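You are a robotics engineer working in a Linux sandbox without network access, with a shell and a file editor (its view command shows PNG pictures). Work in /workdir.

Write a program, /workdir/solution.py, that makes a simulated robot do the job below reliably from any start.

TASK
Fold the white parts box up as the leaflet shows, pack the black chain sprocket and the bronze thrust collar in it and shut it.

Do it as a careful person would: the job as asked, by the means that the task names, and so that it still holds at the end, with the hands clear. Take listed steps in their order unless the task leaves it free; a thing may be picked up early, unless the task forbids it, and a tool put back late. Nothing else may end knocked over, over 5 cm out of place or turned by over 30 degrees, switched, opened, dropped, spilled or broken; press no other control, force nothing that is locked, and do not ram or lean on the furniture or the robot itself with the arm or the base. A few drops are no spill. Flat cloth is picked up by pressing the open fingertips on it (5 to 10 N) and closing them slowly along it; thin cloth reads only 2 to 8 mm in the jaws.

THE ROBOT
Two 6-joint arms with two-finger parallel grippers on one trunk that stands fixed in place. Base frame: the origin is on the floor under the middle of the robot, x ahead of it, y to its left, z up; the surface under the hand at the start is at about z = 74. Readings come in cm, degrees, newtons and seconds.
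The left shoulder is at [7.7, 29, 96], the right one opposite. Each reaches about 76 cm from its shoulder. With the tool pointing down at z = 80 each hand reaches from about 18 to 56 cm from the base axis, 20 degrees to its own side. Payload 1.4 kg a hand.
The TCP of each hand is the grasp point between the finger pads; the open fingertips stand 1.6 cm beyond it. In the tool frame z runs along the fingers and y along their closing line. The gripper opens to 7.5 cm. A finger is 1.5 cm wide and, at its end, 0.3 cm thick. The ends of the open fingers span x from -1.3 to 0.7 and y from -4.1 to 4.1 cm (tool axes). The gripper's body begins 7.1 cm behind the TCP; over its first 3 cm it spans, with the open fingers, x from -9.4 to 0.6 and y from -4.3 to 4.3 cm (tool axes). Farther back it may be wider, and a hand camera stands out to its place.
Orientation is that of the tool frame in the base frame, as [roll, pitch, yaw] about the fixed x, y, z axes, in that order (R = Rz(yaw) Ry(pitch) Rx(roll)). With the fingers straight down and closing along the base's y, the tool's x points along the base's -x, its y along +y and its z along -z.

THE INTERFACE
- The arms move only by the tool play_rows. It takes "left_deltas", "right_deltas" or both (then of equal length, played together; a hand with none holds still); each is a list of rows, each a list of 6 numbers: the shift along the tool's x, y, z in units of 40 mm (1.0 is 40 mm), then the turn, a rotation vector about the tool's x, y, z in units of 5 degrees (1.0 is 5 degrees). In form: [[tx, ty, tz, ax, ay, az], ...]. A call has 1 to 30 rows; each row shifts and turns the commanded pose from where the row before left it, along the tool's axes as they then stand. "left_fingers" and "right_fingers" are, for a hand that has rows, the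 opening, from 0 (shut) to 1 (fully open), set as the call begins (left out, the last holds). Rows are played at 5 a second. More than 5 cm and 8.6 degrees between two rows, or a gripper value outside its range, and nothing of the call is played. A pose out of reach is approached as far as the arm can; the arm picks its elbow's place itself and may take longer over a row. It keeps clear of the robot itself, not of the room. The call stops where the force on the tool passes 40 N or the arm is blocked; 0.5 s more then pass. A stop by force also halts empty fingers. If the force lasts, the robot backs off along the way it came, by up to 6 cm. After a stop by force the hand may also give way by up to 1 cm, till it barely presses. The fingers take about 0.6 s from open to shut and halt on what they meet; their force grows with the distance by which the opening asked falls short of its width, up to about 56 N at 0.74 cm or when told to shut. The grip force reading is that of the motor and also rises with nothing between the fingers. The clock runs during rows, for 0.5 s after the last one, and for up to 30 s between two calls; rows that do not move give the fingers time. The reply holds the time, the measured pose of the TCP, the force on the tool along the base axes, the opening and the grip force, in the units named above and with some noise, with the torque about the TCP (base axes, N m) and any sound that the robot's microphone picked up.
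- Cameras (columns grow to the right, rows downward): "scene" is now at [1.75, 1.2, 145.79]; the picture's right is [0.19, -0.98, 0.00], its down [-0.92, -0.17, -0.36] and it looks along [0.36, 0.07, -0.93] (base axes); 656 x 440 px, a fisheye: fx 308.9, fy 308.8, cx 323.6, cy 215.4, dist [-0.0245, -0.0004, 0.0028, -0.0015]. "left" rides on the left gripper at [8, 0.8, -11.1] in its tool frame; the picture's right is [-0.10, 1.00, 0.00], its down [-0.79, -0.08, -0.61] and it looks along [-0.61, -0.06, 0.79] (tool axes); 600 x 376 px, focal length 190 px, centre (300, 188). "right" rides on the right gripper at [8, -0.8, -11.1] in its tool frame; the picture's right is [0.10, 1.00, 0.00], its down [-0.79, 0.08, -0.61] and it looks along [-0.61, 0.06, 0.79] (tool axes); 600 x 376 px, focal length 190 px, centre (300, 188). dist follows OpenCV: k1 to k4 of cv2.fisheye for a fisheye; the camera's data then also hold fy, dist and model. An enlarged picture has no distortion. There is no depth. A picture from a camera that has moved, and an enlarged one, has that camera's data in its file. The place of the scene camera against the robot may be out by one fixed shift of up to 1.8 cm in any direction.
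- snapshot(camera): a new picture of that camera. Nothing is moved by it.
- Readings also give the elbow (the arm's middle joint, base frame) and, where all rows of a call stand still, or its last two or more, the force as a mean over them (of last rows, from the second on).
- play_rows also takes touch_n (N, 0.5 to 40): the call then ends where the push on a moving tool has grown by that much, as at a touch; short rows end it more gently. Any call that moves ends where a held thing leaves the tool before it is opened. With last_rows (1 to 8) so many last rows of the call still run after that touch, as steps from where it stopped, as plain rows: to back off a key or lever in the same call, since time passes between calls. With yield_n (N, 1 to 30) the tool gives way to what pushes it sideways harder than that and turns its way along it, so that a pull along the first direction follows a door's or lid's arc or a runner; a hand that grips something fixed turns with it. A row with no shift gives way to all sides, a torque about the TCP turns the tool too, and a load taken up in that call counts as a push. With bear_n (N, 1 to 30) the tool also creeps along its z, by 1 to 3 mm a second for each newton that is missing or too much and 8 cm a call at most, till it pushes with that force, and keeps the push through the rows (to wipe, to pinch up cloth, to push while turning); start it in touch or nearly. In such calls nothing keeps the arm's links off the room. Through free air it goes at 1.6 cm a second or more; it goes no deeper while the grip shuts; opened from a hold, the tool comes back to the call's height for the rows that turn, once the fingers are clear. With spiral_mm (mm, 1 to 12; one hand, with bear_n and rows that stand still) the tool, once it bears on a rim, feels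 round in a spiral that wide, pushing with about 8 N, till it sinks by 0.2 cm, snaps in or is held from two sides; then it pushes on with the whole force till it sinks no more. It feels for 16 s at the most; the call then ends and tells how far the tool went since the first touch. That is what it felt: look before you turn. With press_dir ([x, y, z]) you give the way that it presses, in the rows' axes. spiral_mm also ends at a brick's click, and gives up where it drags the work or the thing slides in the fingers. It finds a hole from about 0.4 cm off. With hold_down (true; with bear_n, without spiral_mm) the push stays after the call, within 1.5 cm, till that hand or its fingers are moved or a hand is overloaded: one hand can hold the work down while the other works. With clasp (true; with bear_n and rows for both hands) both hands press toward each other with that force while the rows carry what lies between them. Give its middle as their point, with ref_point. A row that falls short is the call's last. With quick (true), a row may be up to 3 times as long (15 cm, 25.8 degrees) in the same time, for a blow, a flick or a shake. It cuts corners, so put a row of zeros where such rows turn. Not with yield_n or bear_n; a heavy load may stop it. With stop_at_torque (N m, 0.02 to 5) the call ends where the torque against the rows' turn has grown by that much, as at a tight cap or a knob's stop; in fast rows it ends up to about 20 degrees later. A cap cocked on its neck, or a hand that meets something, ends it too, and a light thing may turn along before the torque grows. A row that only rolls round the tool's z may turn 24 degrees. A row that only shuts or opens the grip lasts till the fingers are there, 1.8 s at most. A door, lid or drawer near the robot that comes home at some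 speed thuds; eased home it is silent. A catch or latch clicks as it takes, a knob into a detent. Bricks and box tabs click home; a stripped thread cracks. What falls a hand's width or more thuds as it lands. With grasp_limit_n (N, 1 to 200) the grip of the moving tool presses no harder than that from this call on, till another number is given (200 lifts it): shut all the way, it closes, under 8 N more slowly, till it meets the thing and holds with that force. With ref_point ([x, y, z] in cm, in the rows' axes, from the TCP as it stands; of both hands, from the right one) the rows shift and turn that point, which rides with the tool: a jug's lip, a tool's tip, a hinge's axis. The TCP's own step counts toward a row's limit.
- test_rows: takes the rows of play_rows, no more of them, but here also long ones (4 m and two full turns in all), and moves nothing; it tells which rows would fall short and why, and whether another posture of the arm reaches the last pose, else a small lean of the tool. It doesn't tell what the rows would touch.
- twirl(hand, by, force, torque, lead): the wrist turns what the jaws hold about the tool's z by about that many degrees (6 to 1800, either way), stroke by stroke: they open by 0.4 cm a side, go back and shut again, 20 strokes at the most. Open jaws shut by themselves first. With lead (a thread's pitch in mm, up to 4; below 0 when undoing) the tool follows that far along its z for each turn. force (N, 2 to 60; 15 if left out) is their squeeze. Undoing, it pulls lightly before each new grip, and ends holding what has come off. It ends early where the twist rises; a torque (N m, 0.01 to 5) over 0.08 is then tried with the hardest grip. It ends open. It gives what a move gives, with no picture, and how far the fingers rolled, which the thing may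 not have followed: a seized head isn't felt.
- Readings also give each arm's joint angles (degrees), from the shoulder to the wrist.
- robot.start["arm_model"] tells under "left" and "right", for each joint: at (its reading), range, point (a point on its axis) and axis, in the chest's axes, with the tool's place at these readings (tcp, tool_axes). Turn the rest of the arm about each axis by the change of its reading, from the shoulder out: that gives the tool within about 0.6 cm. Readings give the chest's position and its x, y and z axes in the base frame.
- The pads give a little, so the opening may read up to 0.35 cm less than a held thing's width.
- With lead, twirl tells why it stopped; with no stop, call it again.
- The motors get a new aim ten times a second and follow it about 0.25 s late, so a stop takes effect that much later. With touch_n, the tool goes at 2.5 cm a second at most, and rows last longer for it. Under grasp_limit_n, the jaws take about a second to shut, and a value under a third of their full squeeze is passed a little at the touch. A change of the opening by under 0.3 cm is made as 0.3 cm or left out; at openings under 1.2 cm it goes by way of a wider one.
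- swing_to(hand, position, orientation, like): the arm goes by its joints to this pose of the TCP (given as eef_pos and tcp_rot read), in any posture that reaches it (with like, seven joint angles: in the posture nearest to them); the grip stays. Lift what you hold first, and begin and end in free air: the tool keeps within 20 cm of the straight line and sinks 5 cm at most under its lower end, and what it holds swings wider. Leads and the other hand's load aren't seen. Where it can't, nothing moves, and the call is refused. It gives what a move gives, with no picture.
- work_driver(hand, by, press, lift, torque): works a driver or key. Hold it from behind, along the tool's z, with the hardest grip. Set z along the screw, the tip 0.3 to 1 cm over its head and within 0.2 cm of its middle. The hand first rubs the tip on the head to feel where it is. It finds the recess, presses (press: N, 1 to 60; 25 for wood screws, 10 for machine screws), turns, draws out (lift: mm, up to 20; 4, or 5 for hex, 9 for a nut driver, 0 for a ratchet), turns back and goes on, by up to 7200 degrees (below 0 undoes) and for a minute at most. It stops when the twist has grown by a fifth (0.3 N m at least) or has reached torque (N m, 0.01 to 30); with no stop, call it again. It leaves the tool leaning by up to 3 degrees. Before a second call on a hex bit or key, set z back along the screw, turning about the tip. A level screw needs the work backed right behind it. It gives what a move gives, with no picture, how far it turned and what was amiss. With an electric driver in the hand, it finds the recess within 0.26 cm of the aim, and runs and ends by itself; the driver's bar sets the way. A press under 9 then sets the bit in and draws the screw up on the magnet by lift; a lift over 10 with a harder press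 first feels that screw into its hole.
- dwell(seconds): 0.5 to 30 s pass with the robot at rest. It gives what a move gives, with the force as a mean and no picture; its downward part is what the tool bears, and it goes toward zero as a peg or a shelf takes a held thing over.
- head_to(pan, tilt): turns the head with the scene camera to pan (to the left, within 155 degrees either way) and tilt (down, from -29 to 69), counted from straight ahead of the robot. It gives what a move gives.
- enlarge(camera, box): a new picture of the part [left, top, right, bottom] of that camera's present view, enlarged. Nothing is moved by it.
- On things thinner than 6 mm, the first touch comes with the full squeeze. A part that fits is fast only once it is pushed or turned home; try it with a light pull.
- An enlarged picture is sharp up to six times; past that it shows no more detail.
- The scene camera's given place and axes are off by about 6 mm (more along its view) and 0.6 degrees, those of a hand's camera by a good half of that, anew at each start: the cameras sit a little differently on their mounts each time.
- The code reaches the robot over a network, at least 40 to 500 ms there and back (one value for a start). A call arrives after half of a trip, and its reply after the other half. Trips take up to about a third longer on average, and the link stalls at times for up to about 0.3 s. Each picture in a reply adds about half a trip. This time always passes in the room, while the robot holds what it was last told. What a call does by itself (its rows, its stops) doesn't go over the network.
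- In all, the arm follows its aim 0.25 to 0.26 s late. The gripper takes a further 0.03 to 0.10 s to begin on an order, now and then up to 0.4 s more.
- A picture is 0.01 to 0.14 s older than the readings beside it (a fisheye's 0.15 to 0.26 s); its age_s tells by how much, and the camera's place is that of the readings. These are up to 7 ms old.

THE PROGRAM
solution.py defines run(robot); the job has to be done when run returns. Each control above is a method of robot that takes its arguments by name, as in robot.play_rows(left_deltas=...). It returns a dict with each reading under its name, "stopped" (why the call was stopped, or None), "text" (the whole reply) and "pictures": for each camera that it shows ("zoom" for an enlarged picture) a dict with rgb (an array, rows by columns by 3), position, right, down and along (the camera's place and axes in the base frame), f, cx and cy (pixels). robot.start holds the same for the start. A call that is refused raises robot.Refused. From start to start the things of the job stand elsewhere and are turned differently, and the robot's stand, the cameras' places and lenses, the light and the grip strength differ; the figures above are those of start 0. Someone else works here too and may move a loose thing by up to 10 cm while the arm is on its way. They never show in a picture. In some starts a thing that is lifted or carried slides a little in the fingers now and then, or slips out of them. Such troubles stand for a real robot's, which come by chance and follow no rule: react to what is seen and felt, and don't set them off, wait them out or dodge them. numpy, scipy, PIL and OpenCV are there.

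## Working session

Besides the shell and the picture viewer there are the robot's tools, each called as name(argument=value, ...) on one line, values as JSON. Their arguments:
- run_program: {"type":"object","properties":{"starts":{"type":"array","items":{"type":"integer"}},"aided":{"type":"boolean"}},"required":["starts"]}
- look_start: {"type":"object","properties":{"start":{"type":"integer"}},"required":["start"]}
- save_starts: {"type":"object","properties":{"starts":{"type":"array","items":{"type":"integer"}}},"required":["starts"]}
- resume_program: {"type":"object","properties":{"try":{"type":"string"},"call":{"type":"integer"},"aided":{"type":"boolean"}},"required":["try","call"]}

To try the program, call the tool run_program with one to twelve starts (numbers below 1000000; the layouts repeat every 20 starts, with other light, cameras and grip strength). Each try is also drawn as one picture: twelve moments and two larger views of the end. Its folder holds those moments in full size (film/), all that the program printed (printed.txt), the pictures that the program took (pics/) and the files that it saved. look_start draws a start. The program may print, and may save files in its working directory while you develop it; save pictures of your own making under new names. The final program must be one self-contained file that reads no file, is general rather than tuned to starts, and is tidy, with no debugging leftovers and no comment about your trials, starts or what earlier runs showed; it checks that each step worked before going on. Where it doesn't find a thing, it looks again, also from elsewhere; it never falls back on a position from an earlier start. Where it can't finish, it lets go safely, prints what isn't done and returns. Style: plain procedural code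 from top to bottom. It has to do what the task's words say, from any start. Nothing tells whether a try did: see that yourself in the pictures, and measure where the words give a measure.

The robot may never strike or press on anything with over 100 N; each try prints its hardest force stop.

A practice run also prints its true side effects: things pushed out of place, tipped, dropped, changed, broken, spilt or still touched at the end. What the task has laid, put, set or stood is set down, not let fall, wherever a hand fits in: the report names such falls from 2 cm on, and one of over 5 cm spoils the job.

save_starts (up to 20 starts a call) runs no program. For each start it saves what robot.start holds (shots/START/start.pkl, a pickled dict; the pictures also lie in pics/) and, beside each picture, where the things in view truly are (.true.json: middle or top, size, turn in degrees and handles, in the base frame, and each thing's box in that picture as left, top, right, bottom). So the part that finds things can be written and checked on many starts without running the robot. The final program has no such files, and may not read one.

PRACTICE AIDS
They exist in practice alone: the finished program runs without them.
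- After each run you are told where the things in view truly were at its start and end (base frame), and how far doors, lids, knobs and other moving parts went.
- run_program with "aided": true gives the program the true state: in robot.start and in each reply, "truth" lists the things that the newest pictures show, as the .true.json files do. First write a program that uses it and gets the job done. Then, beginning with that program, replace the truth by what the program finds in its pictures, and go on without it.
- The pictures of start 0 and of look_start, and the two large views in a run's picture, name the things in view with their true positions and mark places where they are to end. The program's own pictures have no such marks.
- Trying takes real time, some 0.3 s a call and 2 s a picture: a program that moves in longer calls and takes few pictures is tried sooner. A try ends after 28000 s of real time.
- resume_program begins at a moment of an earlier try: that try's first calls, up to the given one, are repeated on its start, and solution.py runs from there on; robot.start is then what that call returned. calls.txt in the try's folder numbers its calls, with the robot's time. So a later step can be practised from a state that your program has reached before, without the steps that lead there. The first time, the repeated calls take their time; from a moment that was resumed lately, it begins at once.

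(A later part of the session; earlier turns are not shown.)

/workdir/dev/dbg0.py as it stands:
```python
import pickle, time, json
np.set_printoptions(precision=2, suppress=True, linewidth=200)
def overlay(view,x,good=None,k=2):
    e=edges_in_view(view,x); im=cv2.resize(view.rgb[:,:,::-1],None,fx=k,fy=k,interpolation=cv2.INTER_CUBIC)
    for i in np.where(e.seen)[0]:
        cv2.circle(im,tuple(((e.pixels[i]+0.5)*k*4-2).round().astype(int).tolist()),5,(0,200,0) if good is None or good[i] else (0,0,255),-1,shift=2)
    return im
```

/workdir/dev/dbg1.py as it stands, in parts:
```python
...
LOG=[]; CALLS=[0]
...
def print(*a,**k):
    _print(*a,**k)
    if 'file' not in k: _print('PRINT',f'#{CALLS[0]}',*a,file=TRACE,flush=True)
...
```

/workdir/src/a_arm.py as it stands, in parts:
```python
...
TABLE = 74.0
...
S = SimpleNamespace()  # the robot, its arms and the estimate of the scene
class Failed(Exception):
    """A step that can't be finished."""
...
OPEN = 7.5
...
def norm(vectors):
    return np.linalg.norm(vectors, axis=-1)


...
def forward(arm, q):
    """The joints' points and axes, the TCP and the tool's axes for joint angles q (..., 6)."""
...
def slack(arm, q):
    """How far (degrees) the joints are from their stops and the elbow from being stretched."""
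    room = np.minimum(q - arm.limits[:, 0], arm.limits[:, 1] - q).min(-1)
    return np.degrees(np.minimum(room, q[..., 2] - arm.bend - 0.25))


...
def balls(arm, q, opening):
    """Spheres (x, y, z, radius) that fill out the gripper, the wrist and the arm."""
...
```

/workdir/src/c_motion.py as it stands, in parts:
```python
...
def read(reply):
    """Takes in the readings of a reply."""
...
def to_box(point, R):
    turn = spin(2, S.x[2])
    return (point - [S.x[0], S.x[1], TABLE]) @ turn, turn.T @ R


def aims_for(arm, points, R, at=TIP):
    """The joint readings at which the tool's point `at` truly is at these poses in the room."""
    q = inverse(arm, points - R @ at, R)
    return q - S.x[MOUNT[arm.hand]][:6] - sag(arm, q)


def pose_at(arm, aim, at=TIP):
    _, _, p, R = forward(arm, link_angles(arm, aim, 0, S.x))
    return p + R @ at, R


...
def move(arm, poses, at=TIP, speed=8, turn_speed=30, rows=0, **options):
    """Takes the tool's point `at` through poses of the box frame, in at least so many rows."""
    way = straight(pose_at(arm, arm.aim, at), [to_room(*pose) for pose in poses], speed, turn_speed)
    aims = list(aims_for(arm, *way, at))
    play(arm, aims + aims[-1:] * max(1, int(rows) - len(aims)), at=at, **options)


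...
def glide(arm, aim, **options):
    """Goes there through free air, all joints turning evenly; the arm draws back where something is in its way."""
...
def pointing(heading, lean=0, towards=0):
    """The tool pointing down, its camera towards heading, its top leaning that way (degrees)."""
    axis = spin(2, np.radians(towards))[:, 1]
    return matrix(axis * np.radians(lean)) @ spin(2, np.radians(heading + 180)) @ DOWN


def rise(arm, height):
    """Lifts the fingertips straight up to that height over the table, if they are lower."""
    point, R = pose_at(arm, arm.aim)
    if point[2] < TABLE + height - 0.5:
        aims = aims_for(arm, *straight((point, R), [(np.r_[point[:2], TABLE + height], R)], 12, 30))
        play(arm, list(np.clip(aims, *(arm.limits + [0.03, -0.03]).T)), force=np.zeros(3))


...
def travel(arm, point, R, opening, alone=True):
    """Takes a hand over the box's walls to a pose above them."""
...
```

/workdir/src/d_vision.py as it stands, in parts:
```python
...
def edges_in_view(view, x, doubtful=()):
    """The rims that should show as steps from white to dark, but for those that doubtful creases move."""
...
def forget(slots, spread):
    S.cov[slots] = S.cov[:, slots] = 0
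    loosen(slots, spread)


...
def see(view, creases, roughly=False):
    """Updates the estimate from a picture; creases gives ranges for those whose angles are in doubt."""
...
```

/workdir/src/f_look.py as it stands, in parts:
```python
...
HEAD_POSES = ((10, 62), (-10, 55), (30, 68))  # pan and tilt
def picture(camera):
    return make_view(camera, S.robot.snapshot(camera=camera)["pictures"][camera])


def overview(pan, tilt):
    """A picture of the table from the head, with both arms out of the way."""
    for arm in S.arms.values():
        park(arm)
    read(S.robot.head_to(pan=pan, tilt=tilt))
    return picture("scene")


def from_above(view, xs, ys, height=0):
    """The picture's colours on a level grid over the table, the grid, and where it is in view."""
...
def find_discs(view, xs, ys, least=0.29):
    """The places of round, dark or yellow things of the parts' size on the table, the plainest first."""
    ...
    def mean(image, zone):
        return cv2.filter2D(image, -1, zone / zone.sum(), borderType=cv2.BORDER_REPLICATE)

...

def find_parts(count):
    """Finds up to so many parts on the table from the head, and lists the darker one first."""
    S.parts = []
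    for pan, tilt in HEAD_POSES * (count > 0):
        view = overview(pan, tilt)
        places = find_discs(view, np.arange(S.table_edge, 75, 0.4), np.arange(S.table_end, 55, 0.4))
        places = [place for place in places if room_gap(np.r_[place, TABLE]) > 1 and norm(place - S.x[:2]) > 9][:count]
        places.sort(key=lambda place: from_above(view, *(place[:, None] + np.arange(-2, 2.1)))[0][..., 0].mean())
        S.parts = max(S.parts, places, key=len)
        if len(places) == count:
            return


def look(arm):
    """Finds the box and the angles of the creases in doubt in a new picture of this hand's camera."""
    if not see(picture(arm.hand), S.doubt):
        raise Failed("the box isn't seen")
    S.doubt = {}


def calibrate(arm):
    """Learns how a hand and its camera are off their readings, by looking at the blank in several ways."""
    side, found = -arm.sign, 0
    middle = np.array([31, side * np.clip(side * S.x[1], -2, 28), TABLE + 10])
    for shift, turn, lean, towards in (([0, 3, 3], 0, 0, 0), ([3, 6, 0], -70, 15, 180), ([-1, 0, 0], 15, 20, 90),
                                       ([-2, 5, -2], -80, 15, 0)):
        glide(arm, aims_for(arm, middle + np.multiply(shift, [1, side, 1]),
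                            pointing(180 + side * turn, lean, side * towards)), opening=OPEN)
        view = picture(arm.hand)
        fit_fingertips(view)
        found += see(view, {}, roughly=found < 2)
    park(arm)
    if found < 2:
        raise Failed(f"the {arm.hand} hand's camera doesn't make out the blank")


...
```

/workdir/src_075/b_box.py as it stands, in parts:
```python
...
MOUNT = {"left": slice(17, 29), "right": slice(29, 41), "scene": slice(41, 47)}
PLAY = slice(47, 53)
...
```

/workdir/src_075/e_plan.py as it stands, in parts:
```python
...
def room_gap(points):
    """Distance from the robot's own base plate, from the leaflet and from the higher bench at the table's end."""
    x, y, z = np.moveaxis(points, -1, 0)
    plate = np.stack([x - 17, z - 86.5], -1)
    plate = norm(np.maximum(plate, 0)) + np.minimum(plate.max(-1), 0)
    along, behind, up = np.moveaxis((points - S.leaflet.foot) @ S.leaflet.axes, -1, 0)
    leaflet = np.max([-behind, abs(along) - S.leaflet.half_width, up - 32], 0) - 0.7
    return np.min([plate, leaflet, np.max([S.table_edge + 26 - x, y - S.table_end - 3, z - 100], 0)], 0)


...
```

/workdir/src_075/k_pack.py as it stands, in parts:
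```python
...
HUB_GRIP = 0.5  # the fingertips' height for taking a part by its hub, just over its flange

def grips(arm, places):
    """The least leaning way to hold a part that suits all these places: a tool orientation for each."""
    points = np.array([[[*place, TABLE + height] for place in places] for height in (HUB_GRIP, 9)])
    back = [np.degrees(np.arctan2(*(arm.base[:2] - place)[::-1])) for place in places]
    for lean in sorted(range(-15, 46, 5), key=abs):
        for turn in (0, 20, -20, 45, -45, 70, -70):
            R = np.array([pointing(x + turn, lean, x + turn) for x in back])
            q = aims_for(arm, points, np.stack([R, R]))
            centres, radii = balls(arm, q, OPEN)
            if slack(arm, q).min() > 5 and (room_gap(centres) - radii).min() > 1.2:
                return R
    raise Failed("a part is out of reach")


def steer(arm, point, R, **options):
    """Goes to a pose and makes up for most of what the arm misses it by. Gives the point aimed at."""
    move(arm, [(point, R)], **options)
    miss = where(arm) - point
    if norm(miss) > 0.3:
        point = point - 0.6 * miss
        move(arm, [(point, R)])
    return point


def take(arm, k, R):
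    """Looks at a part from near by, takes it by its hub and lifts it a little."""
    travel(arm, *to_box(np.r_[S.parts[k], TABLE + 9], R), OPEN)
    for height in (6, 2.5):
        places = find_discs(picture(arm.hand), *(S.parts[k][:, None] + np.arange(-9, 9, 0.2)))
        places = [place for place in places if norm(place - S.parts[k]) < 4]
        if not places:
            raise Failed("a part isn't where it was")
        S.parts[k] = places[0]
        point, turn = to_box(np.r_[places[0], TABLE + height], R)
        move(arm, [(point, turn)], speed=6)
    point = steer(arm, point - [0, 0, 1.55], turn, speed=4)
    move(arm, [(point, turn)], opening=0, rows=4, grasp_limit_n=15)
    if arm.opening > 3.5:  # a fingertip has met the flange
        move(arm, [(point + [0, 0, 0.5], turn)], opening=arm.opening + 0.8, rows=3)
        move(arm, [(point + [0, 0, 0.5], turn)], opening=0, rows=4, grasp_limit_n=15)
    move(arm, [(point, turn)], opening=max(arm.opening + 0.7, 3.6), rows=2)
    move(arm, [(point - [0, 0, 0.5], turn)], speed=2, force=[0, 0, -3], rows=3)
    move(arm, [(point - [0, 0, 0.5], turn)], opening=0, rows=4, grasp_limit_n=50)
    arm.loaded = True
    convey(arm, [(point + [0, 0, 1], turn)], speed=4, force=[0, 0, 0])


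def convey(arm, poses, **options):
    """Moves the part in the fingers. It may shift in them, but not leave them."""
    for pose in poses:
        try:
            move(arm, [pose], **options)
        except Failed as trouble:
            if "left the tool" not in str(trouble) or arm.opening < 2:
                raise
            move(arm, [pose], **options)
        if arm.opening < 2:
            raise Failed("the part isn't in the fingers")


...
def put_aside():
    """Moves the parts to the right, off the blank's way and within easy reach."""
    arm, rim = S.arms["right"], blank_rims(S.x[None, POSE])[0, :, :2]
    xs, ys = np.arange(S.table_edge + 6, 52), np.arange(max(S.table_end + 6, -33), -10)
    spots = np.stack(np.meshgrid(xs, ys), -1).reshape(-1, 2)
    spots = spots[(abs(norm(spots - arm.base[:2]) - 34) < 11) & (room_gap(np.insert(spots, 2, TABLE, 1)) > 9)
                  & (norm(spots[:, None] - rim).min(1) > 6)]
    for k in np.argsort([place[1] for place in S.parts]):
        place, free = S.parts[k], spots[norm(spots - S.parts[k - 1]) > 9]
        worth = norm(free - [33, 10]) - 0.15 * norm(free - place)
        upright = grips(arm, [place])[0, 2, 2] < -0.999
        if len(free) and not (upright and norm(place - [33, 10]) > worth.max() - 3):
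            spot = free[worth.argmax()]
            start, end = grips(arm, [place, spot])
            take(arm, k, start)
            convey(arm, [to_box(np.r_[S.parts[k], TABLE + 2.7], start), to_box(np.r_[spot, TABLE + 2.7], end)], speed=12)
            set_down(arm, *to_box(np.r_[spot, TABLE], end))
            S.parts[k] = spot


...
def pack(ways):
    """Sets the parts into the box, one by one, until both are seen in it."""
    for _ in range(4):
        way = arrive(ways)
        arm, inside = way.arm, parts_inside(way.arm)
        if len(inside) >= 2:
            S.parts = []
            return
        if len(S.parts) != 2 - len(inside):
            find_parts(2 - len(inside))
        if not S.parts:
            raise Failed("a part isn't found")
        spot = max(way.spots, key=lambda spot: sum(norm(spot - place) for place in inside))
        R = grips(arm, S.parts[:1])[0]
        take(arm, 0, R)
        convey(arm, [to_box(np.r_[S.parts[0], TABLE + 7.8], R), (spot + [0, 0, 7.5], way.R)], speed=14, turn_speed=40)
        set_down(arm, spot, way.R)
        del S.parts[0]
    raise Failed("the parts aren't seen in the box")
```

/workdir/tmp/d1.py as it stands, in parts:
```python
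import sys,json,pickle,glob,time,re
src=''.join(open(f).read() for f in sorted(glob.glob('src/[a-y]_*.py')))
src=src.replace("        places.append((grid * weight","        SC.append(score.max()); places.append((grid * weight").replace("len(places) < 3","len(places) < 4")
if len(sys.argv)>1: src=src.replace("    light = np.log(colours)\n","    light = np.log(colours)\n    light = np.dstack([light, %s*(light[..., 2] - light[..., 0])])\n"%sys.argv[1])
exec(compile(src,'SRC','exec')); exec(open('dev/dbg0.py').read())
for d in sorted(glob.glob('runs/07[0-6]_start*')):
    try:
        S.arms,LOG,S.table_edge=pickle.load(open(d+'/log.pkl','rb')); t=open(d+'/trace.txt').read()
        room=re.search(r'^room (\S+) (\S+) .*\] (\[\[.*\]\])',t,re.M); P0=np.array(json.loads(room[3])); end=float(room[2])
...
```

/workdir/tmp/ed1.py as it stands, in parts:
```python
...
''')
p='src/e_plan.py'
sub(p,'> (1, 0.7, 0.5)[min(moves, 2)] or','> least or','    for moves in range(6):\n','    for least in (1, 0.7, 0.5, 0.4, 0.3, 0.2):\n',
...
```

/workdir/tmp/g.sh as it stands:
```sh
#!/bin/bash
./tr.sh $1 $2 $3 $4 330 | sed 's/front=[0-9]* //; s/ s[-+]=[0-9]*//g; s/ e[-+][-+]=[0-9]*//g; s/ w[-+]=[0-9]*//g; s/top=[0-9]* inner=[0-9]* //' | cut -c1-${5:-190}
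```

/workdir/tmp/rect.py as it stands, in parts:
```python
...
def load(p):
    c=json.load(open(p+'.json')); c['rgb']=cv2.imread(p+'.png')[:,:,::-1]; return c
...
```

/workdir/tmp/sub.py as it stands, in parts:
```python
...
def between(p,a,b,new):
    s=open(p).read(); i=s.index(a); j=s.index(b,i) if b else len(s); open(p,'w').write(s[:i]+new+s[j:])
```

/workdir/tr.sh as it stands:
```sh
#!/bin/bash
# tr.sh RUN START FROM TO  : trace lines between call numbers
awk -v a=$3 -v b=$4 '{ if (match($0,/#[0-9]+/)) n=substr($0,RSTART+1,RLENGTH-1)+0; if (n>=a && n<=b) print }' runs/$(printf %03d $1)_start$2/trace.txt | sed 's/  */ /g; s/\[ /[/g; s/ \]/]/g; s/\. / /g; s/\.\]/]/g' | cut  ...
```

```bash
cd /workdir && export OMP_NUM_THREADS=1; cat > tmp/cal3.py <<'E'
import sys,json,pickle,glob,time,copy
src=''.join(open(f).read() for f in sorted(glob.glob('src/[a-y]_*.py')))
exec(compile(src,'SRC','exec')); exec(open('dev/dbg0.py').read())
def synth(v0,arm,q):
    v=copy.copy(v0); q0=v0.arms[arm.hand][0]; _,_,p0,R0=forward(arm,q0); _,_,p,R=forward(arm,q)
    v.p=p+R@R0.T@(v0.p-p0); v.R=R@R0.T@v0.R; v.arms=dict(v0.arms); v.arms[arm.hand]=(q,0*q,7.5); return v
def update(v):
    forget(PLAY,np.radians([0.1,0.1,0.1,0.25,0.25,0.25])); e=edges_in_view(v,S.x); J=e.jacobian[e.seen&~e.glare]
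    S.cov=np.linalg.inv(np.linalg.inv(S.cov)+0.4*J.T@J); return len(J)
def report(arm):
    out=[]
    for place in ([60,-6],[45,-20],[25,-25]):
        R=grips(arm,[np.array(place)])[0]; q=aims_for(arm,np.r_[place,TABLE+1],R); p=pose_at(arm,q)[0]; J=[]
        for i in range(6):
            S.x[MOUNT[arm.hand].start+i]+=1e-4; J.append((pose_at(arm,q)[0]-p)/1e-4); S.x[MOUNT[arm.hand].start+i]-=1e-4
        J=np.array(J).T; sl=slice(MOUNT[arm.hand].start,MOUNT[arm.hand].start+6); out.append(np.sqrt(np.diag(J@S.cov[sl,sl]@J.T)).round(2))
    return out
for n in (29,20,19,25):
    d=f'runs/076_start{n}'; S.arms,LOG,S.table_edge=pickle.load(open(d+'/log.pkl','rb')); arm=S.arms['right']; S.table_end=-40; S.leaflet=SimpleNamespace(foot=np.array([100,0,74]),axes=np.eye(3),half_width=0)
    L=[l for l in LOG[:10] if l[0].name=='right'][-1]
    S.x,S.cov=L[1].copy(),L[2].copy(); update(L[0]); c0=S.cov.copy(); print(n,S.x[:3],report(arm))
    for pt,head,lean in (((33,16,10),0,0),((33,18,12),-30,25),((33,18,12),150,25),((33,22,14),-40,35),((33,22,14),160,35),((33,22,14),240,35),((35,14,22),160,20)):
        S.cov=c0.copy(); back=np.degrees(np.arctan2(*(arm.base[:2]-pt[:2])[::-1]))
        q=aims_for(arm,np.array(pt)+[0,0,TABLE],pointing(head,lean,back)); k=update(synth(L[0],arm,q)); print('   ',pt,head,lean,f'slack {slack(arm,q):.0f}',k,report(arm))
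E
python3 tmp/cal3.py
```

```text
29 [30.4  17.71  0.53] [array([0.23, 0.4 , 0.16]), array([0.27, 0.3 , 0.13]), array([0.4 , 0.23, 0.07])]
    (33, 16, 10) 0 0 slack 1 142 [array([0.2 , 0.33, 0.1 ]), array([0.21, 0.24, 0.08]), array([0.31, 0.15, 0.05])]
    (33, 18, 12) -30 25 slack 33 115 [array([0.19, 0.32, 0.13]), array([0.24, 0.23, 0.1 ]), array([0.36, 0.19, 0.05])]
    (33, 18, 12) 150 25 slack 33 145 [array([0.21, 0.33, 0.13]), array([0.26, 0.25, 0.11]), array([0.39, 0.21, 0.06])]
    (33, 22, 14) -40 35 slack 44 123 [array([0.18, 0.31, 0.12]), array([0.23, 0.23, 0.1 ]), array([0.35, 0.19, 0.05])]
    (33, 22, 14) 160 35 slack 40 127 [array([0.21, 0.32, 0.13]), array([0.26, 0.24, 0.11]), array([0.39, 0.21, 0.06])]
    (33, 22, 14) 240 35 slack 28 69 [array([0.2 , 0.33, 0.13]), array([0.26, 0.24, 0.12]), array([0.38, 0.21, 0.06])]
    (35, 14, 22) 160 20 slack 18 164 [array([0.22, 0.35, 0.13]), array([0.25, 0.26, 0.11]), array([0.37, 0.2 , 0.06])]
20 [39.91 14.99  0.12] [array([0.22, 0.37, 0.14]), array([0.26, 0.28, 0.11]), array([0.39, 0.2 , 0.06])]
    (33, 16, 10) 0 0 slack -1 144 [array([0.19, 0.32, 0.09]), array([0.2 , 0.23, 0.07]), array([0.3 , 0.14, 0.04])]
    (33, 18, 12) -30 25 slack 31 146 [array([0.18, 0.29, 0.12]), array([0.22, 0.22, 0.09]), array([0.34, 0.18, 0.04])]
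    (33, 18, 12) 150 25 slack 35 173 [array([0.2 , 0.3 , 0.12]), array([0.25, 0.22, 0.1 ]), array([0.37, 0.19, 0.05])]
    (33, 22, 14) -40 35 slack 42 125 [array([0.18, 0.3 , 0.12]), array([0.23, 0.22, 0.1 ]), array([0.34, 0.19, 0.05])]
    (33, 22, 14) 160 35 slack 42 208 [array([0.2 , 0.29, 0.12]), array([0.25, 0.22, 0.1 ]), array([0.37, 0.19, 0.05])]
    (33, 22, 14) 240 35 slack 28 84 [array([0.19, 0.3 , 0.12]), array([0.24, 0.22, 0.1 ]), array([0.35, 0.19, 0.05])]
    (35, 14, 22) 160 20 slack 17 216 [array([0.21, 0.33, 0.12]), array([0.24, 0.24, 0.1 ]), array([0.35, 0.18, 0.05])]
19 [35.76  4.98 -0.08] [array([0.21, 0.39, 0.13]), array([0.23, 0.29, 0.09]), array([0.33, 0.2 , 0.04])]
    (33, 16, 10) 0 0 slack 2 163 [array([0.18, 0.33, 0.09]), array([0.17, 0.24, 0.07]), array([0.24, 0.14, 0.03])]
    (33, 18, 12) -30 25 slack 33 112 [array([0.18, 0.33, 0.11]), array([0.21, 0.24, 0.09]), array([0.31, 0.18, 0.04])]
    (33, 18, 12) 150 25 slack 32 194 [array([0.19, 0.33, 0.11]), array([0.22, 0.24, 0.08]), array([0.32, 0.18, 0.04])]
    (33, 22, 14) -40 35 slack 45 107 [array([0.18, 0.32, 0.12]), array([0.21, 0.24, 0.09]), array([0.32, 0.18, 0.04])]
    (33, 22, 14) 160 35 slack 40 164 [array([0.19, 0.32, 0.11]), array([0.22, 0.24, 0.08]), array([0.32, 0.18, 0.04])]
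    (33, 22, 14) 240 35 slack 29 108 [array([0.18, 0.32, 0.11]), array([0.21, 0.23, 0.08]), array([0.31, 0.18, 0.04])]
    (35, 14, 22) 160 20 slack 17 226 [array([0.19, 0.34, 0.11]), array([0.2 , 0.25, 0.08]), array([0.29, 0.17, 0.04])]
25 [41.79 27.16 -0.04] [array([0.28, 0.41, 0.22]), array([0.36, 0.31, 0.19]), array([0.54, 0.27, 0.09])]
    (33, 16, 10) 0 0 slack 3 117 [array([0.24, 0.37, 0.13]), array([0.29, 0.27, 0.11]), array([0.43, 0.2 , 0.06])]
    (33, 18, 12) -30 25 slack 35 112 [array([0.23, 0.35, 0.16]), array([0.31, 0.26, 0.13]), array([0.48, 0.23, 0.06])]
    (33, 18, 12) 150 25 slack 30 146 [array([0.26, 0.37, 0.17]), array([0.35, 0.27, 0.15]), array([0.52, 0.26, 0.07])]
    (33, 22, 14) -40 35 slack 45 125 [array([0.22, 0.35, 0.16]), array([0.29, 0.26, 0.13]), array([0.45, 0.23, 0.06])]
    (33, 22, 14) 160 35 slack 38 155 [array([0.25, 0.36, 0.16]), array([0.33, 0.27, 0.15]), array([0.49, 0.26, 0.08])]
    (33, 22, 14) 240 35 slack 29 99 [array([0.23, 0.36, 0.16]), array([0.31, 0.27, 0.14]), array([0.46, 0.24, 0.07])]
    (35, 14, 22) 160 20 slack 19 237 [array([0.25, 0.37, 0.18]), array([0.3 , 0.28, 0.16]), array([0.43, 0.23, 0.06])]
```

```bash
cd /workdir && export OMP_NUM_THREADS=1; cat > tmp/ed6.py <<'E'
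import sys; sys.path.insert(0,'tmp'); from sub import *
between('src/f_look.py','def find_parts(count)','def calibrate','''def find_parts(count):
    """Finds up to so many parts on the table from the head, and lists the darker one first."""
    S.parts = []
    for pan, tilt in HEAD_POSES * (count > 0):
        view = overview(pan, tilt)
        places = find_discs(view, np.arange(S.table_edge, 75, 0.4), np.arange(S.table_end, 55, 0.4))
        places = [place for place in places if room_gap(np.r_[place, TABLE]) > 1 and norm(place - S.x[:2]) > 9][:count]
        places.sort(key=lambda place: from_above(view, *(place[:, None] + np.arange(-2, 2.1)))[0][..., 0].mean())
        S.parts = max(S.parts, places, key=len)
        if len(places) == count:
            return


def look(arm):
    """Finds the box and the angles of the creases in doubt with this hand's camera, if need be from higher up."""
    aim, seen = arm.aim, see(picture(arm.hand), S.doubt)
    if not seen:
        rise(arm, pose_at(arm, aim)[0][2] - TABLE + 6)
        seen = see(picture(arm.hand), S.doubt)
        glide(arm, aim)
    if not seen:
        raise Failed("the box isn't seen")
    S.doubt = {}


''')
between('src/k_pack.py','def grips(','def steer','''def grips(arm, place, goals=None):
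    """The first goal that a part can be carried to, and the least leaning tool for taking it and setting it there."""
    for goal in [place] if goals is None else goals:
        points = np.array([[[*place, TABLE + height], [*goal, TABLE + height]] for height in (HUB_GRIP, 8)])
        back = [np.degrees(np.arctan2(*(arm.base[:2] - end)[::-1])) for end in (place, goal)]
        for lean, turn in product(sorted(range(-15, 56, 5), key=abs), (0, 20, -20, 45, -45, 70, -70)):
            R = np.array([pointing(x + turn, lean, x + turn) for x in back])
            q = aims_for(arm, points, np.stack([R, R]))
            centres, radii = balls(arm, q, OPEN)
            if slack(arm, q).min() > 6 and (room_gap(centres) - radii).min() > 1.2:
                return goal, *R
    raise Failed("a part is out of reach")


''')
between('src/k_pack.py','def take(','def convey','''def take(arm, k, R):
    """Looks at a part from near by, takes it by its hub and lifts it a little."""
    slant = R[:2, 2] / -R[2, 2]  # leaning fingers have to reach past the hub's axis
    travel(arm, *to_box(np.r_[S.parts[k], TABLE + 8], R), OPEN)
    for height in (5.5, 2.5):
        places = find_discs(picture(arm.hand), *(S.parts[k][:, None] + np.arange(-9, 9, 0.2)))
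        places = [place for place in places if norm(place - S.parts[k]) < 4]
        if not places:
            raise Failed("a part isn't where it was")
        S.parts[k] = places[0]
        point, turn = to_box(np.r_[places[0] + slant, TABLE + height], R)
        move(arm, [(point, turn)], speed=6)
    point = steer(arm, point - [0, 0, 1.55 + 0.5 * norm(slant)], turn, speed=4)
    for up in (0, 0.5, 1):
        move(arm, [(point + [0, 0, up], turn)], opening=0, rows=4, grasp_limit_n=15)
        on_hub = arm.opening < 3.5
        move(arm, [(point + [0, 0, up + 0.5 * (not on_hub)], turn)], opening=max(arm.opening + 0.7, 3.6), rows=3)
        if on_hub:
            break
    move(arm, [(point + [0, 0, up - 0.5], turn)], speed=2, force=[0, 0, -3], rows=3)
    for squeeze in (15, 50):
        move(arm, [(point + [0, 0, up - 0.5], turn)], opening=0, rows=3, grasp_limit_n=squeeze)
    arm.loaded = True
    convey(arm, [(point + [0, 0, 1.2], turn)], speed=4, force=[0, 0, 0])


''')
sub('src/k_pack.py','''        upright = grips(arm, [place])[0, 2, 2] < -0.999
''','''        upright = grips(arm, place)[1][2, 2] < -0.999
''','''            spot = free[worth.argmax()]
            start, end = grips(arm, [place, spot])
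''','''            spot, start, end = grips(arm, place, free[np.argsort(-worth)[::4]])
''','''grips(arm, S.parts[:1])[0]''','''grips(arm, S.parts[0])[1]''')
sub('src/e_plan.py','x - 17, z - 86.5','x - 17.8, z - 86.5')
E
python3 tmp/ed6.py; bash tmp/all.sh; grep -h "^parts" tmp/dry_{0..19}.txt
```

```text
0: drags 1 carries 2 | 856s 370 shut_lid lid l cpu 0.1
  TIGHT push_flap 3 r arms/room/joint/table [ 7.1 12.1 20.9  7.8] {'flap': -0.5}
  TIGHT push_flap 7 r arms/room/joint/table [ 5.8 12.3 18.8  6.9] {'flap': -0.7}
  TIGHT push_flap 7 r arms/room/joint/table [ 6.  12.3 19.4  6.8] {'flap': -0.0}
  TIGHT push_flap 7 r arms/room/joint/table [ 6.  12.4 18.7  7.4] {'flap': -0.7}
1: drags 1 carries 2 | 854s 370 shut_lid lid l cpu 0.1
  TIGHT push_flap 3 r arms/room/joint/table [ 7.1 12.2 30.3  7.8] {'flap': -0.5}
  TIGHT push_flap 7 r arms/room/joint/table [ 5.8 12.1 28.1  6.9] {'flap': -0.7}
  TIGHT push_flap 7 r arms/room/joint/table [ 6.  12.1 28.7  6.8] {'flap': -0.0}
  TIGHT push_flap 7 r arms/room/joint/table [ 6.  12.2 28.   7.4] {'flap': -0.7}
2: drags 1 carries 1 | 837s 364 shut_lid lid l cpu 0.1
  TIGHT push_flap 3 r arms/room/joint/table [ 7.1 12.4 16.7  7.8] {'flap': -0.5}
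  TIGHT push_flap 7 r arms/room/joint/table [ 5.8 12.6 14.6  6.9] {'flap': -0.7}
  TIGHT push_flap 7 r arms/room/joint/table [ 6.  12.6 15.2  6.8] {'flap': -0.0}
  TIGHT push_flap 7 r arms/room/joint/table [ 6.  12.7 14.5  7.4] {'flap': -0.7}
3: drags 1 carries 2 | 854s 370 shut_lid lid l cpu 0.1
  TIGHT push_flap 3 r arms/room/joint/table [ 7.1  8.5 31.6  7.8] {'flap': -0.5}
  TIGHT push_flap 7 r arms/room/joint/table [ 5.8 12.  29.4  6.9] {'flap': -0.7}
  TIGHT push_flap 7 r arms/room/joint/table [ 6.  11.6 29.3  7.4] {'flap': -0.7}
  TIGHT push_flap 7 r arms/room/joint/table [ 6.  11.9 30.1  6.8] {'flap': -0.0}
4: drags 1 carries 3 | 866s 378 shut_lid lid l cpu 0.1
  TIGHT push_flap 3 r arms/room/joint/table [ 7.2  3.4 11.4  7.8] {'flap': -0.5}
  TIGHT push_flap 7 r arms/room/joint/table [5.9 3.6 8.9 6.9] {'flap': -0.6}
  TIGHT push_flap 7 r arms/room/joint/table [6.  3.5 8.8 7.4] {'flap': -0.7}
  TIGHT raise_front 8 r arms/room/joint/table [14.9  2.2 44.6  1.4] {'inner': -0.5}
5: drags 0 carries 2 | 840s 363 shut_lid lid l cpu 0.1
  TIGHT push_flap 3 r arms/room/joint/table [ 7.1  4.6 30.3  7.8] {'flap': -0.5}
  TIGHT push_flap 7 r arms/room/joint/table [ 5.8  7.7 28.1  6.9] {'flap': -0.7}
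  TIGHT push_flap 7 r arms/room/joint/table [ 6.   7.6 28.7  6.8] {'flap': -0.0}
  TIGHT push_flap 7 r arms/room/joint/table [ 6.   7.8 28.   7.4] {'flap': -0.7}
6: drags 1 carries 3 | 866s 378 shut_lid lid l cpu 0.1
  TIGHT push_flap 3 r arms/room/joint/table [ 7.1 10.6 30.3  7.8] {'flap': -0.5}
  TIGHT push_flap 7 r arms/room/joint/table [ 5.8 10.3 28.1  6.9] {'flap': -0.7}
  TIGHT push_flap 7 r arms/room/joint/table [ 6.  10.3 28.7  6.8] {'flap': -0.0}
  TIGHT push_flap 7 r arms/room/joint/table [ 6.  10.4 28.   7.4] {'flap': -0.7}
7: drags 1 carries 2 | 850s 370 shut_lid lid l cpu 0.1
  TIGHT push_flap 3 r arms/room/joint/table [ 7.1 11.2 20.9  7.8] {'flap': -0.5}
  TIGHT push_flap 7 r arms/room/joint/table [ 5.8 12.3 18.8  6.9] {'flap': -0.7}
  TIGHT push_flap 7 r arms/room/joint/table [ 6.  12.3 19.4  6.8] {'flap': -0.0}
  TIGHT push_flap 7 r arms/room/joint/table [ 6.  12.4 18.7  7.4] {'flap': -0.7}
8: drags 3 carries 3 | 894s 393 shut_lid lid l cpu 0.1
  TIGHT push_flap 3 r arms/room/joint/table [ 7.1  5.4 21.1  7.8] {'flap': -0.5}
  TIGHT push_flap 7 r arms/room/joint/table [ 5.8  8.9 18.8  6.9] {'flap': -0.7}
  TIGHT push_flap 7 r arms/room/joint/table [ 6.   8.7 19.4  6.8] {'flap': -0.0}
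  TIGHT push_flap 7 r arms/room/joint/table [ 6.   8.8 18.7  7.4] {'flap': -0.7}
9: drags 1 carries 2 | 851s 370 shut_lid lid l cpu 0.1
  TIGHT push_flap 3 r arms/room/joint/table [ 7.1  6.1 20.9  7.8] {'flap': -0.5}
  TIGHT push_flap 7 r arms/room/joint/table [ 5.8  9.9 18.8  6.9] {'flap': -0.7}
  TIGHT push_flap 7 r arms/room/joint/table [ 6.   9.2 18.7  7.4] {'flap': -0.7}
  TIGHT push_flap 7 r arms/room/joint/table [ 6.   9.4 19.4  6.8] {'flap': -0.0}
10: drags 0 carries 3 | 860s 373 shut_lid lid l cpu 0.1
  TIGHT push_flap 3 r arms/room/joint/table [ 7.1  9.6 28.9  7.8] {'flap': -0.5}
  TIGHT push_flap 7 r arms/room/joint/table [ 5.8 12.2 26.7  6.9] {'flap': -0.7}
  TIGHT push_flap 7 r arms/room/joint/table [ 6.  12.2 26.6  7.4] {'flap': -0.7}
  TIGHT push_flap 7 r arms/room/joint/table [ 6.  12.2 27.3  6.8] {'flap': -0.0}
11: drags 1 carries 2 | 853s 369 shut_lid lid l cpu 0.1
  TIGHT push_flap 3 r arms/room/joint/table [ 7.1  8.4 28.9  7.8] {'flap': -0.5}
  TIGHT push_flap 7 r arms/room/joint/table [ 5.8 12.1 26.7  6.9] {'flap': -0.7}
  TIGHT push_flap 7 r arms/room/joint/table [ 6.  11.4 26.6  7.4] {'flap': -0.7}
  TIGHT push_flap 7 r arms/room/joint/table [ 6.  11.7 27.3  6.8] {'flap': -0.0}
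12: drags 1 carries 2 | 851s 371 shut_lid lid l cpu 0.1
  TIGHT push_flap 3 r arms/room/joint/table [ 7.1  9.6 25.1  7.8] {'flap': -0.5}
  TIGHT push_flap 7 r arms/room/joint/table [ 5.8 12.5 22.8  6.9] {'flap': -0.7}
  TIGHT push_flap 7 r arms/room/joint/table [ 6.  12.5 22.7  7.4] {'flap': -0.7}
  TIGHT push_flap 7 r arms/room/joint/table [ 6.  12.5 23.5  6.8] {'flap': -0.0}
13: drags 0 carries 2 | 843s 365 shut_lid lid l cpu 0.1
  TIGHT push_flap 3 r arms/room/joint/table [ 7.1 11.7 16.7  7.8] {'flap': -0.5}
  TIGHT push_flap 7 r arms/room/joint/table [ 5.8 12.6 14.6  6.9] {'flap': -0.7}
  TIGHT push_flap 7 r arms/room/joint/table [ 6.  12.6 15.2  6.8] {'flap': -0.0}
  TIGHT push_flap 7 r arms/room/joint/table [ 6.  12.7 14.5  7.4] {'flap': -0.7}
14: drags 1 carries 1 | 838s 363 shut_lid lid l cpu 0.1
  TIGHT push_flap 3 r arms/room/joint/table [ 7.1  9.9 16.5  7.8] {'flap': -0.5}
  TIGHT push_flap 7 r arms/room/joint/table [ 5.8 12.5 14.4  6.9] {'flap': -0.7}
  TIGHT push_flap 7 r arms/room/joint/table [ 6.  12.5 14.3  7.4] {'flap': -0.7}
  TIGHT push_flap 7 r arms/room/joint/table [ 6.  12.5 15.   6.8] {'flap': -0.0}
15: drags 1 carries 2 | 850s 370 shut_lid lid l cpu 0.1
  TIGHT push_flap 3 r arms/room/joint/table [ 7.1  8.5 31.6  7.8] {'flap': -0.5}
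  TIGHT push_flap 7 r arms/room/joint/table [ 5.8 11.4 29.4  6.9] {'flap': -0.7}
  TIGHT push_flap 7 r arms/room/joint/table [ 6.  11.3 30.1  6.8] {'flap': -0.0}
  TIGHT push_flap 7 r arms/room/joint/table [ 6.  11.6 29.3  7.4] {'flap': -0.7}
16: drags 1 carries 2 | 857s 372 shut_lid lid l cpu 0.1
  TIGHT push_flap 3 r arms/room/joint/table [ 7.1 12.3 28.9  7.8] {'flap': -0.5}
  TIGHT push_flap 7 r arms/room/joint/table [ 5.8 12.2 26.7  6.9] {'flap': -0.7}
  TIGHT push_flap 7 r arms/room/joint/table [ 6.  12.2 26.6  7.4] {'flap': -0.7}
  TIGHT push_flap 7 r arms/room/joint/table [ 6.  12.2 27.3  6.8] {'flap': -0.0}
17: drags 1 carries 2 | 863s 369 shut_lid lid l cpu 0.1
  TIGHT push_flap 3 r arms/room/joint/table [ 7.1  8.4 28.9  7.8] {'flap': -0.5}
  TIGHT push_flap 7 r arms/room/joint/table [ 5.8 12.1 26.7  6.9] {'flap': -0.7}
  TIGHT push_flap 7 r arms/room/joint/table [ 6.  11.4 26.6  7.4] {'flap': -0.7}
  TIGHT push_flap 7 r arms/room/joint/table [ 6.  11.7 27.3  6.8] {'flap': -0.0}
18: drags 1 carries 6 | 909s 395 shut_lid lid r cpu 1.1
  TIGHT push_flap 3 l arms/room/joint/table [ 7.2 10.9 25.4  7.8] {'flap': -0.5}
  TIGHT push_flap 7 l arms/room/joint/table [ 5.9 11.3 22.3  6.9] {'flap': -0.6}
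  TIGHT push_flap 7 l arms/room/joint/table [ 6.  11.2 22.1  7.4] {'flap': -0.7}
  TIGHT raise_front 8 l arms/room/joint/table [14.7  4.8 46.6  1.4] {'inner': -0.5}
19: drags 1 carries 1 | 844s 364 shut_lid lid l cpu 0.1
  TIGHT push_flap 3 r arms/room/joint/table [ 7.1 12.8 16.7  7.8] {'flap': -0.5}
  TIGHT push_flap 7 r arms/room/joint/table [ 5.8 12.6 14.6  6.9] {'flap': -0.7}
  TIGHT push_flap 7 r arms/room/joint/table [ 6.  12.6 15.2  6.8] {'flap': -0.0}
  TIGHT push_flap 7 r arms/room/joint/table [ 6.  12.7 14.5  7.4] {'flap': -0.7}
parts [[40.0, -21.0], [62.0, -8.0]] [[40.0, -33.0], [50.0, -27.0]] 84
parts [[53.0, -17.0], [38.0, -14.0]] [[50.0, -33.0], [40.0, -33.0]] 85
parts [[61.0, -10.0], [41.0, -18.0]] [[50.0, -27.0], [40.0, -33.0]] 84
parts [[25.0, -1.0], [42.0, -21.0]] [[50.0, -26.0], [37.0, -33.0]] 86
parts [[47.0, -11.0], [56.0, 2.0]] [[36.0, -24.0], [48.0, -16.0]] 84
parts [[41.0, 2.0], [31.0, -0.0]] [[50.0, -22.0], [29.0, -28.0]] 86
parts [[34.0, -25.0], [52.0, -18.0]] [[50.0, -33.0], [40.0, -33.0]] 84
parts [[38.0, -18.0], [50.0, -18.0]] [[50.0, -27.0], [36.0, -33.0]] 83
parts [[55.0, -3.0], [25.0, -20.0]] [[50.0, -21.0], [29.0, -28.0]] 85
parts [[61.0, -4.0], [50.0, -4.0]] [[36.0, -28.0], [49.0, -20.0]] 88
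parts [[47.0, -24.0], [60.0, -11.0]] [[40.0, -33.0], [50.0, -27.0]] 83
parts [[37.0, -6.0], [27.0, -12.0]] [[50.0, -26.0], [29.0, -33.0]] 84
parts [[37.0, -8.0], [54.0, -17.0]] [[31.0, -33.0], [41.0, -33.0]] 86
parts [[48.0, -6.0], [45.0, -15.0]] [[50.0, -28.0], [35.0, -33.0]] 85
parts [[24.0, -15.0], [48.0, -5.0]] [[30.0, -32.0], [50.0, -26.0]] 86
parts [[30.0, -12.0], [47.0, -10.0]] [[29.0, -33.0], [50.0, -26.0]] 85
parts [[40.0, -11.0], [56.0, -18.0]] [[36.0, -33.0], [50.0, -31.0]] 84
parts [[26.0, -9.0], [58.0, -8.0]] [[29.0, -33.0], [50.0, -26.0]] 86
parts [[38.0, -9.0], [51.0, -7.0]] [[36.0, -29.0], [50.0, -22.0]] 84
parts [[61.0, -14.0], [49.0, -15.0]] [[36.0, -33.0], [50.0, -31.0]] 86
```

```bash
cd /workdir && export OMP_NUM_THREADS=1; bash tmp/g.sh 76 25 504 545 175 | sed 's/top=[0-9]* //; s/inner=[0-9]* //' | grep -v "park\|travel"; cat ck.py
```

```text
#504 swing_lid:8 l [-1.2 17 9.3] d [-0.3 0.1 -0.1] F [2 2 -4] op 0.00 g 41 back=40 lid=13 flap=57 B[38.5, 2.1, 74.1],4,0
#505 swing_lid:8 l [-1.2 11.2 12.5] d [0 0.3 0.1] F [0 2 -4] op 0.00 g 41 back=66 lid=15 flap=56 B[38.5, 2.1, 74.1],4,0
#506 swing_lid:8 l [-1.2 6.5 12.6] d [0 0.1 -0] F [-2 2 -0] op 0.00 g 42 back=89 lid=14 flap=56 B[38.5, 2.1, 74.1],4,0
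#507 swing_lid:8 l [-1.2 1.9 10.9] d [0.2 0.6 -0.1] F [-4 4 1] op 0.00 g 42 back=90 lid=49 flap=56 B[38.5, 2.1, 74.1],4,0
#508 swing_lid:8 l [-1.2 1.4 10.3] d [0.2 0.5 -0] F [-3 5 0] op 0.00 g 42 back=90 lid=55 flap=56 B[38.5, 2.1, 74.1],4,0
#509 swing_lid:10 r [-1.2 -7.1 6.9] d [-0.3 0.1 -0.1] F [-0 -0 -2] op 0.00 g 43 back=90 lid=56 flap=56 B[38.5, 2.1, 74.1],4,0
#510 swing_lid:11 r [-1.2 -12.5 10.5] d [-0.1 -0.1 -0.2] F [-0 1 -1] op 0.00 g 43 back=90 lid=56 flap=56 B[38.5, 2.0, 74.1],4,0
== 1086 #510 swing_lid lid l back=90 lid=56 flap=56 B[38.5, 2.0, 74.1],4,0
 look 59 #511 r ok=True 80/0.73 dpose [1.7 -2.3] -3.1 {'front': -2.6, 'top': -13.7, 'inner': 9.9, 'back': -2.6, 'lid': 2.6, 'flap': -3.6, 'w+': -2.1} 0.8s back=90 lid=56 flap=
 look 60 #512 r ok=True 82/0.75 dpose [1.7 -2.3] -3.3 {'front': -2.5, 'top': -13.7, 'inner': 9.9, 'back': -3.2, 'lid': 3.1, 'flap': -3.1, 'w+': -2.1} 0.6s back=90 lid=56 flap=
#513 lower_lid:5 l [-1.2 0.8 9.1] d [0.2 0.5 -0] F [-3 4 2] op 0.00 g 42 back=90 lid=67 flap=56 B[38.5, 2.0, 74.1],4,0
 look 61 #514 r ok=True 80/0.64 dpose [1.7 -1.8] -3.1 {'front': -2.1, 'top': -13.7, 'inner': 9.9, 'back': -3.2, 'lid': 3.5, 'flap': -3.2, 'w+': -2.1} 0.6s back=90 lid=66 flap=
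#515 lower_lid:5 l [-1.2 0.4 9.3] d [0.3 0.2 -0.1] F [-1 1 -2] op 0.00 g 41 back=90 lid=65 flap=56 B[38.5, 2.0, 74.1],4,0
#516 push_flap:3 r [-1.2 -7.1 7.9] d [-0.1 -0 0.3] F [1 -2 3] op 0.00 g 43 back=86 lid=74 flap=78 B[38.6, 2.7, 74.1],2,0
#517 push_flap:7 r [-1.1 -6.1 7.2] d [-0.2 -0 0.4] F [-5 -3 1] op 0.00 g 44 back=86 lid=76 flap=78 B[38.7, 3.8, 74.1],1,0
#518 lower_lid:5 l [-1.2 0.2 8.8] d [0.3 0 0.3] F [-3 3 3] op 0.00 g 41 back=86 lid=78 flap=76 B[38.7, 3.8, 74.1],1,0
#519 push_flap:7 r [-1.1 -6.2 6.7] d [-0.1 -0.1 0.3] F [0 0 3] op 0.00 g 43 back=87 lid=80 flap=70 B[38.7, 3.9, 74.1],1,0
#520 lower_lid:5 l [-1.1 -0 8.4] d [0.2 0.1 0] F [-1 1 2] op 0.00 g 42 back=87 lid=82 flap=66 B[38.7, 3.9, 74.1],1,0
#521 push_flap:7 r [-1.1 -6.8 6.6] d [-0.3 -0 0.1] F [-0 1 3] op 0.00 g 43 back=87 lid=82 flap=59 B[38.7, 3.9, 74.1],1,0
#522 lower_lid:5 l [-1.1 -0.2 7.9] d [0.1 0 0.1] F [1 2 3] op 0.00 g 42 back=89 lid=82 flap=57 B[38.7, 3.9, 74.1],1,0
#523 push_flap:9 r [-1.2 -12.5 10.5] d [-0.1 -0.1 -0.2] F [-0 -0 -2] op 0.00 g 44 back=89 lid=82 flap=57 B[38.7, 3.9, 74.1],1,0
#524 lower_lid:5 l [-1.1 -0.4 7.4] d [0.1 0 0.1] F [1 1 3] op 0.00 g 41 back=90 lid=84 flap=52 B[38.7, 3.9, 74.1],1,0
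 look 62 #525 r ok=False 0/0.00 dpose [1.5 -3.7] -0.1 {'front': -2.1, 'top': -13.7, 'inner': 9.8, 'back': -2.7, 'flap': 37.7} 0.9s back=90 lid=84 flap=52 B[38.7, 3.9, 74.1],1,
PRINT #525 the lid isn't seen; trying again
#526 let_go:10 r [-1.2 -12.5 10.5] d [-0.1 -0.2 -0.1] F [1 0 -2] op 2.50 g 0 back=90 lid=84 flap=52 B[38.7, 3.9, 74.1],1,0
#527 let_go:11 r [-0.4 -14.8 13.6] d [-0.2 -0.1 -0.3] F [-0 1 -3] op 2.50 g 0 back=90 lid=84 flap=52 B[38.7, 3.9, 74.1],1,0
#528 rise:5 r [-0.4 -14.8 21] d [0.1 -0.2 -0.3] F [0 0 -2] op 2.50 g 0 back=90 lid=84 flap=52 B[38.7, 3.9, 74.1],1,0
#531 let_go:10 l [-1 -0.4 7.4] d [0.2 -0.7 0.6] F [-2 1 3] op 2.50 g 0 back=88 lid=88 flap=34 B[38.7, 3.9, 74.1],1,0
#532 let_go:11 l [-2.9 1.8 10.2] d [0.4 -0.4 0.6] F [2 -4 -1] op 2.50 g 0 back=85 lid=68 flap=45 B[38.7, 3.9, 74.1],1,0
#533 rise:5 l [-2.9 1.8 21] d [0.5 -0.3 1] F [0 -2 -3] op 2.50 g 0 back=52 lid=53 flap=46 B[38.7, 3.9, 74.1],1,0
== 1127 #535 let_go back=34 lid=38 flap=48 B[38.7, 3.9, 74.1],1,0
 look 63 #537 s ok=True 169/0.79 dpose [0.7 -1.1] -0.9 {'top': -13.8, 'inner': 9.8, 'flap': 3.6, 'e-+': 4.4, 'e++': 3.6} 16.8s back=34 lid=38 flap=48 B[38.7, 3.9, 74.1],1,0
 look 64 #539 l ok=True 144/0.72 dpose [1.8 -2.2] -2.9 {'top': -14.2, 'inner': 9.8, 'back': 7.7, 'lid': -11.2, 'flap': 3.5, 'e-+': 4.2, 'e++': 3.6} 2.4s back=34 lid=38 flap=48
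#542 touch_down:2 r [-1.2 -6.9 7.1] d [-0.2 0.2 0.1] F [1 -1 2] op 0.00 g 45 back=34 lid=38 flap=48 B[38.7, 3.9, 74.1],1,0
#543 touch_down:3 r [-1.2 -6.9 6.1] d [-0.3 0.1 0.2] F [-1 -1 15] op 0.00 g 45 back=35 lid=38 flap=48 B[38.7, 3.9, 74.1],1,0
 look 65 #544 l ok=True 134/0.71 dpose [1.9 -2.3] -2.9 {'front': -3.1, 'top': -14.6, 'inner': 9.8, 'back': 7.3, 'lid': -10.8, 'flap': 3.4, 'e-+': 4.2, 'e++': 3.6} 0.2s back=35
== 1159 #544 lift_lid lid l back=35 lid=38 flap=48 B[38.7, 3.9, 74.1],1,0
#545 swing_lid:8 l [-1.2 17 9.3] d [-0.4 -0.1 -0.3] F [0 -0 3] op 0.00 g 42 back=35 lid=38 flap=48 B[38.7, 3.9, 74.1],1,0
# usage: ck.py RUN:START:tag ...  -> prints BLOBS (time -> blob) for embedding
import sys,glob,zlib,base64,pickle
out={}
for a in sys.argv[1:]:
    r,s,t=a.split(':'); f=glob.glob(f'runs/{int(r):03d}_*start{s}*/**/ck_{t}.pkl',recursive=True)
    f=[x for x in f if f'start{s}/' in x or f'start{s}_' in x][0]; b=open(f,'rb').read(); keep,call=pickle.loads(b)
    out[keep['time']]=base64.b64encode(zlib.compress(b)); print('call',call,f,file=sys.stderr)
print('BLOBS=%r'%out); print("def pick(robot): return BLOBS[min(BLOBS,key=lambda t:abs(t-robot.start['time_s']))]")
```

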